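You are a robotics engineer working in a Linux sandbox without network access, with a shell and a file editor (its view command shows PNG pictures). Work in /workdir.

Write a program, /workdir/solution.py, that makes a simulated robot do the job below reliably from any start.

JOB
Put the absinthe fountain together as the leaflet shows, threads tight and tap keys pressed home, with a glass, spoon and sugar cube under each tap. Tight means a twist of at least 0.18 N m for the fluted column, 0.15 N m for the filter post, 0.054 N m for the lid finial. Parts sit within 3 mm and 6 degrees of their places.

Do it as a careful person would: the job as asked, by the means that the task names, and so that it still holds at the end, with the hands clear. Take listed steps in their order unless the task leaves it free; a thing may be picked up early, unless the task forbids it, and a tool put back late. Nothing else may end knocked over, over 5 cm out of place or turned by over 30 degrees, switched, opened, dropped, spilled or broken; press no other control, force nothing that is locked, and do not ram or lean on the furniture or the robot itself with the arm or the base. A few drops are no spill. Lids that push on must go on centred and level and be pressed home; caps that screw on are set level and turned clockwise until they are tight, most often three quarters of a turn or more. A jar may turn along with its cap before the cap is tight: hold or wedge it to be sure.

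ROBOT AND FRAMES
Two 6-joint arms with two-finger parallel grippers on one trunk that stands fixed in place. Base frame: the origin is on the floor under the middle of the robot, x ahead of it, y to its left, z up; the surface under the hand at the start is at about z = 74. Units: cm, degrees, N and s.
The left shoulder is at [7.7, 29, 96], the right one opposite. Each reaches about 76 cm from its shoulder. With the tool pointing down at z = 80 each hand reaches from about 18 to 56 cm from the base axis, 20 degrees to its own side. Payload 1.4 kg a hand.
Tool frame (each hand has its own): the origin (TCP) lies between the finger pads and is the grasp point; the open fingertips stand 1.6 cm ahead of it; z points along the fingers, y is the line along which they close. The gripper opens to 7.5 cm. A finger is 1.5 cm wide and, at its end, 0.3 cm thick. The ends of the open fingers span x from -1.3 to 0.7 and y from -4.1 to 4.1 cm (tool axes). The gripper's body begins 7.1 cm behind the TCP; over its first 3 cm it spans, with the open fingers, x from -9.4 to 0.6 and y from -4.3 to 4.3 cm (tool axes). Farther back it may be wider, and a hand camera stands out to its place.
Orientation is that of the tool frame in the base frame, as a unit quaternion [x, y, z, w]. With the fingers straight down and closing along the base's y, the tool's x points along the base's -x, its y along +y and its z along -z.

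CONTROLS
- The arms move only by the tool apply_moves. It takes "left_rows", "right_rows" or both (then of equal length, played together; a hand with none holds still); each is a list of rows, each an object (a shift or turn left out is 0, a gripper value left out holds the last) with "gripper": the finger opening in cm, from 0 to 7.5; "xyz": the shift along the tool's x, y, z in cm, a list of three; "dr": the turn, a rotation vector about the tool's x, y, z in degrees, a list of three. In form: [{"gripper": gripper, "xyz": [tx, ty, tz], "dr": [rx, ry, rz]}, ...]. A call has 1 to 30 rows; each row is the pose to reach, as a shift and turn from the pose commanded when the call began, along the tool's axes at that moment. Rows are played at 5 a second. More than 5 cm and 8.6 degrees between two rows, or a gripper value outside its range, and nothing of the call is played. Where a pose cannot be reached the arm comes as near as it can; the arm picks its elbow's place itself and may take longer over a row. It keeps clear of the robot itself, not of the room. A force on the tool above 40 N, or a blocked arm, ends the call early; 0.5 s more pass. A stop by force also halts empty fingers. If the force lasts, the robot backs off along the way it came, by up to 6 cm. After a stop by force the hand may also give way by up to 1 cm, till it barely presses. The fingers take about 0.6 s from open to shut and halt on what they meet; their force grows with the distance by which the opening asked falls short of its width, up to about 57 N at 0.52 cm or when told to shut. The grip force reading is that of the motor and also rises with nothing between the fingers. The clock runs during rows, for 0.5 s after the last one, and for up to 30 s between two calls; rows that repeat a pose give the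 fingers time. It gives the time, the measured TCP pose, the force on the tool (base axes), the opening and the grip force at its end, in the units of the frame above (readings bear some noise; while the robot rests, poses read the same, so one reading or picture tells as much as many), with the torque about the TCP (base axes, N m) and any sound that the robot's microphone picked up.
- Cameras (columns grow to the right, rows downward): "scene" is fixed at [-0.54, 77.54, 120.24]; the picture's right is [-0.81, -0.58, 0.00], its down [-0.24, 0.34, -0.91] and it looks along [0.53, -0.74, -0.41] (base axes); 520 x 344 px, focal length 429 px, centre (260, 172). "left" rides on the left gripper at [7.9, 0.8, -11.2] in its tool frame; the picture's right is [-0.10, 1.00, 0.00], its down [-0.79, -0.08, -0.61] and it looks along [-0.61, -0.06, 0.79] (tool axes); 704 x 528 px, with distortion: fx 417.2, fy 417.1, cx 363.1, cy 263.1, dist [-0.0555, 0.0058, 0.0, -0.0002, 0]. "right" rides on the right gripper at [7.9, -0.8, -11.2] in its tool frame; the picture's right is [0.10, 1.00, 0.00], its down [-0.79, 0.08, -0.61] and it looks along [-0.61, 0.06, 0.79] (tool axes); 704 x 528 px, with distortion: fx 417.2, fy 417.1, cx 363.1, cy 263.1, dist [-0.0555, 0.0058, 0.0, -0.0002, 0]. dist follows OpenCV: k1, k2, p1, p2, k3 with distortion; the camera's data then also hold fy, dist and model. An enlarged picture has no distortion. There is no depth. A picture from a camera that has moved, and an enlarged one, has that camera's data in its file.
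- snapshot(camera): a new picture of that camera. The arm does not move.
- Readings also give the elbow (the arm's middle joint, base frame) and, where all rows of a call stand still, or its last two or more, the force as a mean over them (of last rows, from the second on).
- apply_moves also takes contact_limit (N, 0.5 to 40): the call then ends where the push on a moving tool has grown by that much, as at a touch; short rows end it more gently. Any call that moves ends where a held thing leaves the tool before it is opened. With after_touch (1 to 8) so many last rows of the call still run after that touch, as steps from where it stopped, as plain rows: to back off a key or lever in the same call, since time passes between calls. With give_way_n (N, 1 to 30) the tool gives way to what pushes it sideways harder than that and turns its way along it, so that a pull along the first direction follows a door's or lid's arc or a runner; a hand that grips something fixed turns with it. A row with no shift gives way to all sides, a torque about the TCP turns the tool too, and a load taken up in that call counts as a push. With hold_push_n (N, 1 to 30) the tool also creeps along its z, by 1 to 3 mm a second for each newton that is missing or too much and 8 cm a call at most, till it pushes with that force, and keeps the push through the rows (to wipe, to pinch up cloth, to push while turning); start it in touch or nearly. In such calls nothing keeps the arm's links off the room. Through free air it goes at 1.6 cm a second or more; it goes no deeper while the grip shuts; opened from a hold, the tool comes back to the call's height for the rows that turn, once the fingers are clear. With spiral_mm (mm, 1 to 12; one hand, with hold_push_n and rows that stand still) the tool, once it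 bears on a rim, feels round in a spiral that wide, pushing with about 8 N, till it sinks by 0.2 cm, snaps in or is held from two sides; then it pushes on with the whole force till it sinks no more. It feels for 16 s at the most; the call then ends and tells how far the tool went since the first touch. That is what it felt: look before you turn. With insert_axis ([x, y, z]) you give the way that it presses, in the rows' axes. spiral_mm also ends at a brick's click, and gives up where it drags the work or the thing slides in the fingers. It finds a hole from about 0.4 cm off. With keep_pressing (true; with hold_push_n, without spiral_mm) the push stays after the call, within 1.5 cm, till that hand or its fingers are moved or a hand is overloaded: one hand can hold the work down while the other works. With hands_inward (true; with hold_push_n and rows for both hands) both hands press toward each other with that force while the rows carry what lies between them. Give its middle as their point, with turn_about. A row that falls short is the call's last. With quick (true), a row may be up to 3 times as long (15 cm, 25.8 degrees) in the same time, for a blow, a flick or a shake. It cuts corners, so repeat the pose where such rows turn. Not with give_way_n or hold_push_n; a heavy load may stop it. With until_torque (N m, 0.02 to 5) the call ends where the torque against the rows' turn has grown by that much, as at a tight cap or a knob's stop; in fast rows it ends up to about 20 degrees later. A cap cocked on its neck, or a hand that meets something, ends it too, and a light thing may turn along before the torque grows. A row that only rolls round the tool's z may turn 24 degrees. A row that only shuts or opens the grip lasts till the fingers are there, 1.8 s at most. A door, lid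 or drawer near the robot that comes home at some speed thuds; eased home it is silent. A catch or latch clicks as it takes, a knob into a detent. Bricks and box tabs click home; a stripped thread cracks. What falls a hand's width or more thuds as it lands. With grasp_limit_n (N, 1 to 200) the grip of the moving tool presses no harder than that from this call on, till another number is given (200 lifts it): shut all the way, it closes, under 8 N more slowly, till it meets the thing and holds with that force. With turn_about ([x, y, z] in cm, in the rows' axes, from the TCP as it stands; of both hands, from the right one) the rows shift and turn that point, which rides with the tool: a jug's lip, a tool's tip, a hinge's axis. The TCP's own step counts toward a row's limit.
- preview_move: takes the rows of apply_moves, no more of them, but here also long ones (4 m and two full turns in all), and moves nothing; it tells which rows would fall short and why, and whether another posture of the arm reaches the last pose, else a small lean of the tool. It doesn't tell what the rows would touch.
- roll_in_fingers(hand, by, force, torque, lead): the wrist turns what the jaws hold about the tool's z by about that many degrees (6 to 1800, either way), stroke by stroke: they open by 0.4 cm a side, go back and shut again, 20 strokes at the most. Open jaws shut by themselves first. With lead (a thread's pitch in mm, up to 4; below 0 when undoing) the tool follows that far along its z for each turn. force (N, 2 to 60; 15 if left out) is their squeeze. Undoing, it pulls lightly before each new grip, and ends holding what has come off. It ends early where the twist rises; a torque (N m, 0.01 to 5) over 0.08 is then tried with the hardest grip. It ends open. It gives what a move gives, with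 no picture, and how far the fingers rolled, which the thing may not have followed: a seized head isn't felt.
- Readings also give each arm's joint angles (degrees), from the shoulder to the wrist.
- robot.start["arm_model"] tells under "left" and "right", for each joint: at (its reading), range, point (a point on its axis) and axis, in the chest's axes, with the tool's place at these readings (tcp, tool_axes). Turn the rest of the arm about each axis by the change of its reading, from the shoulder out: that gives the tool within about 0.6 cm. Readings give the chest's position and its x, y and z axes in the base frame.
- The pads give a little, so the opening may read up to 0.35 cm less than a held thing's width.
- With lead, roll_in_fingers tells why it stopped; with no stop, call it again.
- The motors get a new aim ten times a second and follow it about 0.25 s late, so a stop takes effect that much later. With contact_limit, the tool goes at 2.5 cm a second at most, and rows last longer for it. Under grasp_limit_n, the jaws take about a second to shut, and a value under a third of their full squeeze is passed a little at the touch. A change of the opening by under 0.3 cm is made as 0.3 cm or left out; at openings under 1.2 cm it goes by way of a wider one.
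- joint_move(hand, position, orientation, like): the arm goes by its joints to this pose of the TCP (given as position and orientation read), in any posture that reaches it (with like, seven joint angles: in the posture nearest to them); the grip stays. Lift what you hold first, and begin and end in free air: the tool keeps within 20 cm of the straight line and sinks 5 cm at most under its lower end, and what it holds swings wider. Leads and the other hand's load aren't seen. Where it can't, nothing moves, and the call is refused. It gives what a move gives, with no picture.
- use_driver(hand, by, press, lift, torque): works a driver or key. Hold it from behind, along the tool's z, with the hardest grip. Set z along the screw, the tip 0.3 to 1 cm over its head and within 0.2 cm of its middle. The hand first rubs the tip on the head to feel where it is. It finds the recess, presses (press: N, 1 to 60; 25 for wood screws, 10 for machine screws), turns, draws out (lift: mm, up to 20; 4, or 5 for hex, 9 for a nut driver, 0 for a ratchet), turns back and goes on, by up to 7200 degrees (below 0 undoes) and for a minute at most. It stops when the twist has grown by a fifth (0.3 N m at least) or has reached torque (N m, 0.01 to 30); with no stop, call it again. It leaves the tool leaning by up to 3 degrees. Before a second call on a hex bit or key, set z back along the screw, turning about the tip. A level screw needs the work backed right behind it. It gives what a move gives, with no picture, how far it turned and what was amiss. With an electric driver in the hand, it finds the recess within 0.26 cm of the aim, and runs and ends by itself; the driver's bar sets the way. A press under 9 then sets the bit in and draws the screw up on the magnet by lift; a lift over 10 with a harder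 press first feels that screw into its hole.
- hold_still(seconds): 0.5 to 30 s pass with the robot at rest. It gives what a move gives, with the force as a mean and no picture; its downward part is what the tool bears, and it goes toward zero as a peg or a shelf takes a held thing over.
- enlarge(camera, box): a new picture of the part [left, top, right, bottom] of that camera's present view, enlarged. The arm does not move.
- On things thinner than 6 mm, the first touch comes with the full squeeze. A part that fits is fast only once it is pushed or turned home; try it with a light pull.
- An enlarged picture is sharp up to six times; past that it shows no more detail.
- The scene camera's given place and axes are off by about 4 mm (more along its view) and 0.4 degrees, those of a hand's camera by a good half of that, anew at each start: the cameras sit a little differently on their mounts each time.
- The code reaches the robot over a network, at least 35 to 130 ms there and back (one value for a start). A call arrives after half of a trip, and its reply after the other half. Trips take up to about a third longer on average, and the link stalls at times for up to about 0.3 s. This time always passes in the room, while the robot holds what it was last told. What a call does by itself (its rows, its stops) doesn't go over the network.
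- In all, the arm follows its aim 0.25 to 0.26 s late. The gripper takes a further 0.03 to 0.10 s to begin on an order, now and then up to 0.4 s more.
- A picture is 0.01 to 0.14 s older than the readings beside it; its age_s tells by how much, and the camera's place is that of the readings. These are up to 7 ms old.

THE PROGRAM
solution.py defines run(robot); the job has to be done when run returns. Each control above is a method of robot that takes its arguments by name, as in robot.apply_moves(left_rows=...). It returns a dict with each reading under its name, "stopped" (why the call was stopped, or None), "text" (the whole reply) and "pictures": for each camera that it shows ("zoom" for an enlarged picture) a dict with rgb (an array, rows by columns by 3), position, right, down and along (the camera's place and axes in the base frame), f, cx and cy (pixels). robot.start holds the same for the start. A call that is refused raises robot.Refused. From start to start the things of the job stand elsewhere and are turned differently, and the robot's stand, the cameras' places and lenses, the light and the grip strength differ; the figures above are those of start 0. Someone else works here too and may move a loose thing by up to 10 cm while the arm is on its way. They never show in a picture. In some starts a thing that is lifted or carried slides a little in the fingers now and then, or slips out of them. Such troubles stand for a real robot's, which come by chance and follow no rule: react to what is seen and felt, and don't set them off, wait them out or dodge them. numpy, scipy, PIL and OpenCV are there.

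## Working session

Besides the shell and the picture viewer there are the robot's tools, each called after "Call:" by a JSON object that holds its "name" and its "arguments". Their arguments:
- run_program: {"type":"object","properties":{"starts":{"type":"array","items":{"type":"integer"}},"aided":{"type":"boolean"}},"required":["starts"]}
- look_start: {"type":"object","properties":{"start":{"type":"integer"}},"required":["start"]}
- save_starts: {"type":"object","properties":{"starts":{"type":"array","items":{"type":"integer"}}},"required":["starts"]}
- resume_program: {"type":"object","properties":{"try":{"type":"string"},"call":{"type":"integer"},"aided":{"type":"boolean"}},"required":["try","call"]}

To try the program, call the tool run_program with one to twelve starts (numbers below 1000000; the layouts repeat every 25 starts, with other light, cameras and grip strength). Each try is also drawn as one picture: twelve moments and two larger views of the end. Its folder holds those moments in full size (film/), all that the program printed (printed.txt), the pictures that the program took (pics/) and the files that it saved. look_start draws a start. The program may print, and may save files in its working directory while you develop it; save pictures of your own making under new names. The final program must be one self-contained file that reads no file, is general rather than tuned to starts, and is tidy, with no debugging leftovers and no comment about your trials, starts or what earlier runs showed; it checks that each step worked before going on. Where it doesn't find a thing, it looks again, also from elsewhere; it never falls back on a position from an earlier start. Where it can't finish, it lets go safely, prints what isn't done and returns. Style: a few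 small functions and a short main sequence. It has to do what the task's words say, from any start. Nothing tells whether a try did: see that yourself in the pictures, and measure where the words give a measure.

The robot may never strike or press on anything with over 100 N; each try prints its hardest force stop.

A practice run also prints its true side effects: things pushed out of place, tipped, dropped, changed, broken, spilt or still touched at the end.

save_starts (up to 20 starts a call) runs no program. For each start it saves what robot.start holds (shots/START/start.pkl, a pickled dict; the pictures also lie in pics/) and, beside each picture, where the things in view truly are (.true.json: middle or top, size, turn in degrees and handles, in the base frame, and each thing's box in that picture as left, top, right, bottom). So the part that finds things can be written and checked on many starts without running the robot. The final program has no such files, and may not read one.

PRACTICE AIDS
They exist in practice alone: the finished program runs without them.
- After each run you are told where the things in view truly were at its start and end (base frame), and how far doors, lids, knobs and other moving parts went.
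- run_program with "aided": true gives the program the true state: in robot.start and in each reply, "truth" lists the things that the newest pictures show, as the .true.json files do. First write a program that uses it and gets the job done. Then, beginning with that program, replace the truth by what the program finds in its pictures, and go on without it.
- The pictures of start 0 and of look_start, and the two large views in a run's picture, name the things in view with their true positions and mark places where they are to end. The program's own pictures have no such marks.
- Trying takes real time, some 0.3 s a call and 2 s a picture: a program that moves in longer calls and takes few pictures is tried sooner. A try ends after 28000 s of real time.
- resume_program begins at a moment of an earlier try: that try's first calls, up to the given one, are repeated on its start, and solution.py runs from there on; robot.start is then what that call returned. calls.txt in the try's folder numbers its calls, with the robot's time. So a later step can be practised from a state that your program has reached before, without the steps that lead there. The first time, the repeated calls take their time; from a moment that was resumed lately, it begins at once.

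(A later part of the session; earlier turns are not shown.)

```bash
cd /workdir; cat tmp/restock.txt; wc -l src/*.py
```

```text
037_start5 18s ['leaflet 1.2']
037_start7 17s []
037_start9 17s []
041_start10 18s ['leaflet 4.9']
041_start16 18s []
   123 src/a_head.py
   216 src/b_shapes.py
   104 src/c_arm.py
   137 src/d_filter.py
   129 src/e_vision.py
   304 src/f_motion.py
   183 src/g_world.py
   344 src/h_find.py
   255 src/k_plan.py
   319 src/m_hands.py
   182 src/r_job.py
  2296 total
```

```bash
cd /workdir; cat src/r_job.py
```

```text
# ---------------------------------------------------------------- the job

# The leaflet's steps: the part, what it goes on, its height on that, and how far above that the two first meet.
LEAFLET = [("foot", "plinth", 1.6, 3.4), ("column", "plinth", 3.8, 1.2), ("knop", "column", 10.8, 6.8),
           ("crosspiece", "column", 12.4, 5.2), ("gasket", "column", 15.4, 2.2), ("bowl", "column", 15.9, 1.7),
           ("post", "column", 16.3, 1.3), ("lid", "bowl", 8.4, 0.6), ("finial", "lid", 3.4, 1.0),
           ("key", "crosspiece", 1.8, 1.2), ("saucer", "plinth", 1.1, 0.5), ("glass", "saucer", 0.3, 1.1),
           ("spoon", "glass", 10.5, 0.0), ("sugar", "spoon", 0.2, 0.0)]
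SETTING = ("saucer", "glass", "spoon", "sugar")
TAP = 10
# Spoons lie across the plinth. The crosspiece is set ahead by the little that tightening the post drags it.
YAWS = {"spoon": 90, "crosspiece": 1.2}


def find_things(world):
    """Finds all the things, and makes sure of the parts that were not clear."""
    world.wake()
    with world.aloft():
        take_stock(world, world.survey())
        for thing in world.things[1:]:
            if thing.kind in HOLDS and thing.doubtful and not is_there(world, thing):
                find_again(world, thing)


def assign_places(world):
    """Gives each part its place, and lists the parts in the leaflet's order; of a pair, the left or the farther one first."""
    def all_of(kind):
        return sorted((t for t in world.things if t.kind == kind), key=lambda t: -t.position[0 if kind == "spoon" else 1])

    for kind, base, height, entry in LEAFLET:
        parts, bases = all_of(kind), all_of(base)
        offsets = (TAP, -TAP) if len(parts) > len(bases) else (0, 0)
        for part, base, offset in zip(parts, bases * 2, offsets):
            part.home, part.place = part.pose, Place(base, pose((offset, 0, height), (0, 0, YAWS.get(kind, 0))), entry)
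            world.loose.append(part)
    world.parts = list(world.loose)


def in_place(part, share):
    """Whether a part is at its place, within a share of the 3 mm and 6 degrees allowed.

    What a pin guides gets more room; the crosspiece gets less, as its turn shifts the taps.
    """
    T = inv(part.place.pose) @ part.pose
    yaw = wrap(heading(T[:3, 0]), PERIODS.get(part.kind, 0.1)) * (2.5 if part.kind == "crosspiece" else 1)
    aside, above = norm(T[:2, 3]) / (1 if part.kind in SETTING else 2.5), T[2, 3] - 1.5 * CATCH.get(part.kind, 0)
    return part.parent is part.place.base and max(aside / 0.3, above / 0.4, np.hypot(lean(T), yaw) / 6) < share


def centre(world, place):
    """Shifts a place halfway from its base's middle to the spot under the tap, so that small errors don't add up."""
    T = inv(world.plinth.pose) @ place.base.pose
    x, _, z = apply(T, place.seat[2, 3] * UP)
    place.seat[:2, 3] = np.clip(apply(inv(T), (np.copysign(TAP, x), 0, z))[:2] / 2, -0.12, 0.12)


def fetch(world, part):
    """One move toward having a part at a place from which it can be taken later."""
    move = next_move(world, part, False)
    carry(world, move)
    return move.thing is part


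def mount(world, part):
    """One step toward having a part at its place and fastened. Gives whether it is so."""
    if not in_place(part, min(0.55 + 0.05 * part.steps, 0.9) if part.steps < 13 else 3):
        if part.kind in PERCHED:
            centre(world, part.place)
        carry(world, next_move(world, part))
        return False
    if part.kind in THREADS:
        screw(world, part)
    if part.kind == "key":
        press_home(world, part)
    return True


def free_hands(world, onward=False):
    """Puts down what the hands hold (onward: where it was to go, if they can), and takes them clear."""
    for arm in world.arms:
        thing = arm.held
        if thing and not (onward and get_rid(world, arm, [arm.move.place]) or get_rid(world, arm, free_places(world, thing))):
            raise Failed(f"found no room for the {thing.kind}")
        if arm.hold:
            draw_back(arm, arm.hold.opening)


def note_drop(arm):
    """The held thing has left the fingers: it has slid down to its seat, or lies on the table."""
    thing, place, arm.held = arm.held, arm.held.place, None
    if norm(apply(inv(place.pose), thing.position)[:2]) < 2:
        thing.put(place.base, place.seat, LOOSE * (2, 2, 1, 0.5, 0.5, 6))
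    else:
        thing.put(None, ground(thing.shape, thing.pose), LOOSE)


def recover(world, mishap):
    """Makes good a step that went wrong, and what goes wrong in doing so."""
    lost = []
    for _ in range(4):
        print("Trouble:", mishap)
        thing = getattr(mishap, "thing", None)
        lost += [thing] * (thing not in lost + [None, world.plinth])
        try:
            for arm in world.arms:
                if thing and arm.held is thing:
                    note_drop(arm)
                if arm.hold and not arm.held:
                    draw_back(arm, arm.hold.opening)
            shifted = not has_stayed(world, world.plinth)
            if shifted:
                find_again(world, world.plinth)
            free_hands(world, shifted)
            while lost:
                find_again(world, lost[0])
                del lost[0]
            return
        except Failed as another:
            mishap = another
    raise mishap


def attempt(world, step, part):
    """Takes one step for a part, and makes good what goes wrong. Gives what the step tells."""
    part.steps += 1
    if part.steps > 16:
        raise Failed(f"gave up on the {part.kind}")
    try:
        return step(world, part)
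    except Failed as mishap:
        part.mishaps += 1
        recover(world, mishap)


def clear_ways(world):
    """Moves the parts that the rising fountain would shut off."""
    for part in world.parts:
        for _ in range(4):
            if not shut_off(world, part) or attempt(world, fetch, part):
                break


def review(world):
    """Looks at the table setting from several sides, and finds again what isn't seen there."""
    for sugar in world.parts[-2:]:
        stack = [part for part in world.parts if part.kind in SETTING and part in lineage(sugar)]
        focus = np.concatenate([points_of(part) for part in stack])
        for part in stack:
            unsettle(part)
        looks = [world.look([camera], stack, focus) for camera in world.circle_round(stack[1:], stack[1].centre, 2)]
        for part in stack:
            if looks and max(scores[part] for scores in looks) < SEEN:
                recover(world, Lost(part, f"the {part.kind} is not at its place"))


def assemble(world):
    """Mounts the parts in order. Those of the table setting that are seen to have shifted are set again."""
    while world.loose:
        if attempt(world, mount, world.loose[0]):
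            del world.loose[0]
        if not world.loose:
            review(world)
        world.loose = [part for part in world.parts if part in world.loose
                       or part.kind in SETTING and not in_place(part, 0.95 if part.steps < 13 else 3)]


def run(robot):
    world = World(robot)
    try:
        find_things(world)
        assign_places(world)
        clear_ways(world)
        assemble(world)
        amiss = ", ".join(part.kind for part in world.parts if part.kind in SETTING and not in_place(part, 1))
        print(f"Not quite at its place: {amiss}" if amiss else "The fountain is ready.")
    except (Failed, robot.Refused) as reason:
        print(f"Stopped: {reason}. Not done:", ", ".join(part.kind for part in world.loose) or "all of it")
    for finish in (free_hands, World.stand_back):
        with contextlib.suppress(Failed, robot.Refused):
            finish(world)
```

```bash
cd /workdir; cat src/a_head.py src/f_motion.py
```

```text
"""Puts the absinthe fountain together.

Every part has a small solid model. The models' edges are fitted to the camera pictures, and one
Kalman filter holds the places of the parts together with the errors of the arms and cameras.
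Lengths are in cm, angles in degrees, forces in N; poses are 4 x 4 matrices.
"""
import collections
import contextlib
import itertools

import cv2
import numpy as np
from scipy.spatial import ConvexHull, cKDTree
from scipy.spatial.transform import Rotation

cv2.setNumThreads(1)
RNG = np.random.default_rng(0)
TABLE = 74.0
UP = np.array([0.0, 0.0, 1.0])


class Failed(Exception):
    """A step did not work out."""


class Lost(Failed):
    """A thing is not where it was believed to be."""

    def __init__(self, thing, message):
        super().__init__(message)
        self.thing = thing


class Blocked(Failed):
    """There is no way to do a step; nothing has moved."""


class Resisted(Failed):
    """A turn met the twist that it was to stop at."""


# ---------------------------------------------------------------- poses

def norm(v):
    return float(np.linalg.norm(v))


def unit(v):
    return v / np.maximum(np.linalg.norm(v, axis=-1, keepdims=True), 1e-9)


def pose(p=(0, 0, 0), turn=(0, 0, 0)):
    """The pose at p, turned by a rotation vector."""
    T = np.eye(4)
    T[:3, :3] = cv2.Rodrigues(np.radians(np.asarray(turn, float)))[0]
    T[:3, 3] = p
    return T


def spin(angle):
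    return pose(turn=(0, 0, angle))


def rise(height):
    return pose((0, 0, height))


def inv(T):
    out = np.eye(4)
    out[:3, :3] = T[:3, :3].T
    out[:3, 3] = -T[:3, :3].T @ T[:3, 3]
    return out


def apply(T, points):
    return np.asarray(points, float) @ T[:3, :3].T + T[:3, 3]


def moved(T, p):
    """T with its origin at p."""
    out = T.copy()
    out[:3, 3] = p
    return out


def turn_of(T):
    return Rotation.from_matrix(T[:3, :3]).as_rotvec(degrees=True)


def twist(x):
    """The pose for a small turn x[:3] and shift x[3:]."""
    return pose(x[3:], x[:3])


def untwist(T):
    return np.r_[turn_of(T), T[:3, 3]]


def adjoint(T):
    """Carries a twist from T's own axes to its parent's."""
    R, (x, y, z) = T[:3, :3], T[:3, 3]
    A = np.zeros((6, 6))
    A[:3, :3] = A[3:, 3:] = R
    A[3:, :3] = np.radians([[0, -z, y], [z, 0, -x], [-y, x, 0]]) @ R
    return A


def heading(v):
    return np.degrees(np.arctan2(v[1], v[0]))


def wrap(angle, period=360):
    return (angle + period / 2) % period - period / 2


def lean(T):
    """How far T's z is from upright."""
    return np.degrees(np.arccos(np.clip(T[2, 2], -1, 1)))


def aimed(p, yaw, pitch, roll=0):
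    """The tool at p, heading along yaw and pointing pitch below the horizon."""
    return pose(p, (0, 0, yaw)) @ pose(turn=(0, 90 + pitch, 0)) @ spin(roll)


# ---------------------------------------------------------------- moving the arms

STIFFNESS = np.radians([80, 78, 80, 11, 10, 10])  # N m per degree
DEAD_BAND = np.array([0.12, 0.4, 0.22, 0.17, 0.18, 0.19])
SLAB, TRUNK = box((-20, 16), (-45, 45), (78.5, 85.6), 50), box((-20, 5), (-14, 14), (70, 104), 50)
UNSEEN = thinned(box((17, 90), (-60, 60), (TABLE, TABLE + 20), 50).surface(2.5), 2)
MOUNT = Shape(bulk=[rod((0, 0, -10), (0, 0, 4), 4.6)], step=1.5)
WIDE = 7.5


def camera_pose(data):
    T = pose(data["position"])
    T[:3, :3] = Rotation.from_matrix(np.c_[data["right"], data["down"], data["along"]]).as_matrix()
    return T


class Arm:
    """One arm. Its methods take true poses and joint angles, and make up for the arm's errors."""

    def __init__(self, world, name, side):
        self.world, self.name, self.side = world, name, side
        start, belief = world.robot.start, world.belief
        self.origin = pose((6, 30 * side, 96))
        self.shoulder = Body(belief, "shoulder", self.origin, [0.5, 0.8, 0.5, 1.2, 0.8, 0.6])
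        self.tool = Joints(belief, side, self.shoulder)
        self.held, self.hold, self.bias, self.squeeze = None, None, np.zeros(6), 200
        self.sense(start)
        self.command = self.trimmed = self.tool.read
        mount = inv(self.origin @ forward(side, self.command)) @ camera_pose(start["pictures"][name])
        self.camera = Body(belief, name, mount, [0.25, 0.25, 0.25, 0.12, 0.12, 0.12], self.tool)

    @property
    def other(self):
        return next(arm for arm in self.world.arms if arm is not self)

    def sense(self, reply):
        q = np.delete(reply[self.name + "_joint angles"], 2)
        miss = reply[self.name + "_position"] - (self.origin @ forward(self.side, q))[:3, 3]
        q = q + np.degrees(np.linalg.pinv(levers(self.side, q).T) @ miss)
        self.opening = reply[self.name + "_grip_width"]
        self.tool.sense(q, -self.torques(q, 0))
        self.state = q, self.opening

    def torques(self, q, push):
        """The joint torques that bear the held thing and push down with that force."""
        if self.held is None:
            return levers(self.side, q) @ UP * -push / 100
        centre = apply(self.held.local, self.held.shape.middle)
        return levers(self.side, q, centre) @ UP * (WEIGHTS.get(self.held.kind, 0) - push) / 100

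    def postures(self, poses):
        return inverse(self.side, inv(self.shoulder.pose) @ poses)

    def solve(self, T):
        """The joint angles for a tool pose, or None if it is out of reach."""
        q = self.postures(T)
        return q if self.slack(q) > 0 else None

    def slack(self, q):
        """How many degrees are left to the nearest joint limit or singular posture."""
        q = q - self.tool.offsets
        return np.nan_to_num(np.minimum(q - LIMITS[:, 0], LIMITS[:, 1] - q).min(-1), nan=-99)

    def pose_at(self, q):
        return self.shoulder.pose @ forward(self.side, q)

    def bodywork(self, q=None):
        """The arm's shapes, and where they are now or in another posture."""
        frames = self.shoulder.pose @ (self.tool.frames if q is None else links(self.side, q))
        T = frames[-1] @ HOME_TOOL
        return ([(FINGERS[s], T @ pose((0, s * self.opening / 2, 0))) for s in (1, -1)] + [(PALM, T), (STALK, T)]
                + [(shape, frames[k]) for k, shape in LINKS.items()])

    def play(self, commands, opening=None, **options):
        """Sends joint commands as rows, with more rows between those that lie far apart."""
        rows, last = [], self.command
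        for q in commands:
            step = untwist(inv(forward(self.side, last)) @ forward(self.side, q))
            rows += list(np.linspace(last, q, int(max(norm(step[:3]) / 7.5, norm(step[3:]) / 4.4)) + 2)[1:])
            last = q
        grip = {} if opening is None else {"gripper": float(np.clip(opening, 0, WIDE))}
        for chunk in np.array_split(rows, (len(rows) + 29) // 30):
            steps = [untwist(inv(forward(self.side, self.command)) @ forward(self.side, q)) for q in chunk]
            reply = self.world.robot.apply_moves(
                **{self.name + "_rows": [{"xyz": list(s[3:]), "dr": list(s[:3]), **grip} for s in steps]}, **options)
            for arm in self.world.arms:
                arm.sense(reply)
            why, short = reply["stopped"], "out of reach" in reply["text"]
            self.command = chunk[-1]
            if why or short:
                self.relax()
            if short and abs(self.command - chunk[-1]).max() > 8:
                why = "the arm fell short"
            if why and "left the tool" in why:
                raise Lost(self.held, "a thing slipped from the fingers")
            if why:
                raise (Resisted if "torque grew" in why else Failed)(why)
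        return reply

    def relax(self):
        """Commands the pose that the arm has got to; after a stop, the robot's own aim lies a little off it."""
        self.command, robot = self.tool.read, self.world.robot
        T = self.origin @ forward(self.side, self.command)
        with contextlib.suppress(robot.Refused):
            self.sense(robot.joint_move(hand=self.name, position=list(T[:3, 3]), like=list(np.insert(self.command, 2, 0)),
                                        orientation=list(Rotation.from_matrix(T[:3, :3]).as_quat())))

    def bias_at(self, q):
        """What has been learnt of the command's error holds only near the posture where it was learnt."""
        return self.bias * np.exp(-(norm(q - self.trimmed) / 50) ** 2)

    def follow(self, path, push=0, opening=None, grip_first=False, **options):
        """Goes through true joint angles. The commands lead by the joints' friction and by the load."""
        commands, last, lead = [self.command] * grip_first, self.tool.angles, np.zeros(6)
        for q, force in zip(path, np.broadcast_to(push, len(path))):
            lead, last = np.clip(lead + (q - last) * 2.5, -DEAD_BAND, DEAD_BAND), q
            commands.append(self.tool.reading_for(q) + lead + self.bias_at(q) + self.torques(q, force) / STIFFNESS)
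        return self.play(commands, opening, **options)

    def line(self, start, goal, step=1.0):
        """Joint angles along the straight way between two poses, or None."""
        turn, shift = turn_of(inv(start) @ goal), goal[:3, 3] - start[:3, 3]
        n = int(max(norm(shift), norm(turn) / 4) / step) + 1
        path = [self.solve(moved(start @ pose(turn=turn * t), start[:3, 3] + shift * t)) for t in np.arange(1, n + 1) / n]
        return None if any(q is None for q in path) else path

    def slide(self, goal, step=1.0, push=0, **options):
        """Goes straight to a pose nearby."""
        path = self.line(self.tool.pose, goal, step)
        if path is None:
            raise Failed("a place is out of reach")
        return self.follow(path + path[-1:], push, **options)

    def glide(self, goal, step=1.0):
        """Goes straight to a pose in free air."""
        self.slide(goal, step)
        self.trim(self.solve(goal))

    def trim(self, wanted):
        """Learns from what a move in free air has left over."""
        if norm((self.pose_at(wanted) - self.tool.pose)[:3, 3]) > 2.5:
            self.relax()
            raise Failed("something holds the hand back")
        error = wanted - self.tool.angles
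        self.bias, self.trimmed = np.clip(self.bias_at(wanted) + error - 0.7 * np.clip(error, -0.3, 0.3), -4, 4), wanted

    def settle(self, goal, point=(0, 0, 0), near=0.07, tries=5):
        """Corrects the pose in free air till a point of the tool is where it should be."""
        for _ in range(tries):
            miss = apply(goal, point) - apply(self.tool.pose, point)
            if norm(miss * (1, 1, 0.5)) < near and norm(turn_of(inv(goal) @ self.tool.pose)) < 0.7:
                return
            self.glide(goal)

    def grip(self, opening, squeeze=None, rows=2):
        self.squeeze = squeeze or self.squeeze
        return self.play([self.command] * rows, opening, grasp_limit_n=self.squeeze)

    def soar(self):
        """Takes the hand as high as it gets on a straight way."""
        ways = [path for _, path, _ in Space(self).exits(self.tool.pose, self.tool.angles, 4, self.opening)]
        self.follow(max(ways, key=lambda path: self.pose_at(path[-1])[2, 3]))

    def travel(self, goal, opening=None, speed=4.0):
        """Goes to a pose by a way that keeps clear of everything."""
        space = Space(self, opening)
        out, rest = space.route(goal, speed)
        if out and len(space.openings) > 1:
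            self.follow(out)
            out = []
        self.follow(out + rest + rest[-1:], opening=opening)
        self.trim(rest[-1])

    def approach(self, goal, opening=None):
        """Travels to a pose. If need be, the other arm makes way for a while."""
        try:
            self.travel(goal, opening)
        except Blocked:
            post = self.other.tool.pose
            self.world.park(self.other)
            self.travel(goal, opening)
            with contextlib.suppress(Blocked):
                self.other.travel(post)


class Space:
    """What one arm has to keep clear of: the things, and the other arm in some postures (None: as it stands)."""

    def __init__(self, arm, opening=None, touching=(), postures=(None,), ignoring=()):
        self.arm = arm
        things = [t for t in arm.world.things if t is not arm.held and t not in ignoring]
        other = [apply(T, shape.cloud) for q in postures for shape, T in arm.other.bodywork(q)]
        other += [apply(a.shoulder.pose, MOUNT.cloud) for a in arm.world.arms] + [UNSEEN] * arm.world.wary
        self.trees = [cKDTree(np.concatenate([apply(t.pose, t.shape.cloud) for t in things if t not in spared] + other),
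                              balanced_tree=False, compact_nodes=False) for spared in (touching, ())]
        self.openings = [arm.opening] + ([] if opening is None or abs(opening - arm.opening) < 0.3 else [opening])
        self.load = np.zeros((0, 4))
        if arm.held:
            self.load = np.pad(apply(arm.held.local, thinned(arm.held.shape.cloud, 0.6)), ((0, 0), (0, 1)))

    def room(self, q, openings=None):
        """The least distance to anything, up to 5 cm. The fingers and their load may meet what they are to touch."""
        arm = self.arm
        frames = arm.shoulder.pose @ links(arm.side, q)
        T, widths = frames[-1] @ HOME_TOOL, openings or self.openings
        if arm.held and arm.held.kind == "glass" and lean(T @ arm.held.local) > 25:
            return -1
        fingers = np.concatenate([(FINGER_BALLS + (0, w / 2, 0, 0)) * (1, s, 1, 1) for w in widths for s in (1, -1)])
        room = min(5.0, 0.3 + 5 * (apply(T, fingers[:, :3])[:, 2].min() - TABLE))
        if T[0, 3] < 38 and T[2, 3] < 100:  # the robot guards its own stand by the readings
            hand, read = np.r_[fingers, PALM_BALLS], arm.origin @ forward(arm.side, q - arm.tool.offsets)
            room = min(room, SLAB.gap(apply(read, hand[:, :3])).min() - 0.7)
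        groups = [(T, fingers), (T, self.load)], [(T, PALM_BALLS)] + [(frames[k], b) for k, b in LINK_BALLS.items()]
        for tree, group, table in zip(self.trees, groups, (TABLE - 1.2, TABLE)):
            points = np.concatenate([apply(T, b[:, :3]) for T, b in group])
            gaps = np.min([tree.query(points, eps=0.15, distance_upper_bound=max(room, 0) + 1)[0], SLAB.gap(points) + 0.5,
                           TRUNK.gap(points), points[:, 2] - table], 0)
            room = min(room, (gaps - np.concatenate([b[:, 3] for _, b in group])).min())
        return room

    def walk(self, way, length, need, speed, openings=None):
        """Steps along a way (a function from 0..1 to joint angles), slowly where it is narrow; None if blocked."""
        path, t, step = [], 0.0, 0.5
        while t < 1:
            t = min(1.0, t + step / max(length, 0.01))
            q = way(t)
            room = -1 if q is None else self.room(q, openings)
            if room < need:
                return None
            path.append(q)
            step = np.clip(0.8 * room, 0.6, min(speed, step + 0.25 * speed, 0.7 + 0.5 * length * (1 - t)))
        return path

    def exits(self, T, q, speed, opening):
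        """Straight ways out from a pose, each as (cost, path, room at its end)."""
        room = self.room(q, [opening])
        out = [(0, [q], self.room(q))]
        back, level = -T[:3, 2], unit(-T[:3, 2] * (1, 1, 0) + 0.2 * T[:3, 0] * (1, 1, 0))
        shifts = [(UP * h, 0) for h in (3, 7, 12, 19)] + [(d * v, 0) for d in (5, 10) for v in (back, level)]
        for shift, tilt in shifts + [(UP * 10, 14), (UP * 10, 26), (UP * 7 + level * 7, 0)] if out[0][2] < 5 else []:
            turn = np.cross(UP, level) * tilt
            path = self.walk(lambda t: self.arm.solve(moved(pose(turn=t * turn) @ T, T[:3, 3] + t * shift)), norm(shift),
                             min(room - 0.25, 1) if room > 0.55 else room - 0.15, speed, [opening])
            if path:
                out.append((norm(shift) + tilt / 4, [q] + path, self.room(path[-1])))
        if max(end for _, _, end in out) < 0.7:
            path = self.walk(lambda t: q + 0.3 * t * (HOME_ANGLES - q), 12, room - 0.15, speed, [opening])
            out += [(12, [q] + path, self.room(path[-1]))] if path else []
        return out

    def sweep(self, stops, need, speed):
        """The way through some postures with all joints turning evenly, or None."""
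        path = []
        for a, b in zip(stops, stops[1:]):
            if min(self.room(a + (b - a) * t) for t in (0.5, 0.25, 0.75)) < need:
                return None
        for a, b in zip(stops, stops[1:]):
            poses = [forward(self.arm.side, q) for q in np.linspace(a, b, 5)]
            steps = [untwist(inv(x) @ y) for x, y in zip(poses, poses[1:])]
            length = 4 * max(max(norm(s[3:]), norm(s[:3]) / 1.9) for s in steps)
            part = self.walk(lambda t: a + (b - a) * t, length, need, speed)
            if part is None:
                return None
            path += part
        return path

    def detour(self, starts, ends, need, speed):
        """Lets ways branch out from two sets of postures till they meet. Gives the stops from a start to an end."""
        trees = [[q] for q in starts], [[q] for q in ends]
        for n in range(500):
            mine, theirs = trees[n % 2], trees[1 - n % 2]
            way, size = mine[int(len(mine) * RNG.random() ** 0.6)], RNG.choice((0.35, 1))
            T, swing = self.arm.pose_at(way[-1]), pose(turn=size * RNG.normal(0, (7, 7, 18)))
            q = self.arm.solve(moved(swing @ T, T[:3, 3] + size * RNG.normal((-3, 0, 2), 6)) if n % 4 < 2 else
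                               self.arm.pose_at(way[-1] + size * RNG.normal(0.15 * (HOME_ANGLES - way[-1]), 10)))
            if q is not None and self.room(q) > need and self.sweep([way[-1], q], need, speed):
                mine.append(way + [q])
                for other in sorted(theirs, key=lambda other: norm(other[-1] - q))[:2]:
                    if self.sweep([q, other[-1]], need, speed):
                        stops = (way + [q] + other[::-1])[::-1 if n % 2 else 1]
                        for k in range(len(stops) - 2, 0, -1):
                            if self.sweep([stops[k - 1], stops[k + 1]], need, speed):
                                del stops[k]
                        return stops

    def route(self, goal, speed):
        """The way out from where the arm is, and the rest of the way to a pose."""
        arm, end = self.arm, self.arm.solve(goal)
        if end is None or self.room(end, self.openings[-1:]) < 0.1:
            raise Blocked("a place is out of reach")
        exits = (self.exits(arm.tool.pose, arm.tool.angles, speed, self.openings[0]),
                 self.exits(goal, end, speed, self.openings[-1]))
        for need in (2.0, 1.2, 0.7):
            outs, homes = ({tuple(path[-1]): (cost, path) for cost, path, room in side if room >= need} for side in exits)
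            pairs = sorted(itertools.product(outs, homes), key=lambda pair: outs[pair[0]][0] + homes[pair[1]][0])
            stops = next((pair for pair in np.array(pairs) if self.sweep(pair, need, speed)), None)
            if pairs and stops is None:
                stops = self.detour(np.array(list(outs)), np.array(list(homes)), need, speed)
            between = stops is not None and self.sweep(stops, need - 0.3, speed)
            if between:
                return outs[tuple(stops[0])][1][1:], between + homes[tuple(stops[-1])][1][-2::-1]
        raise Blocked("found no free way")
```

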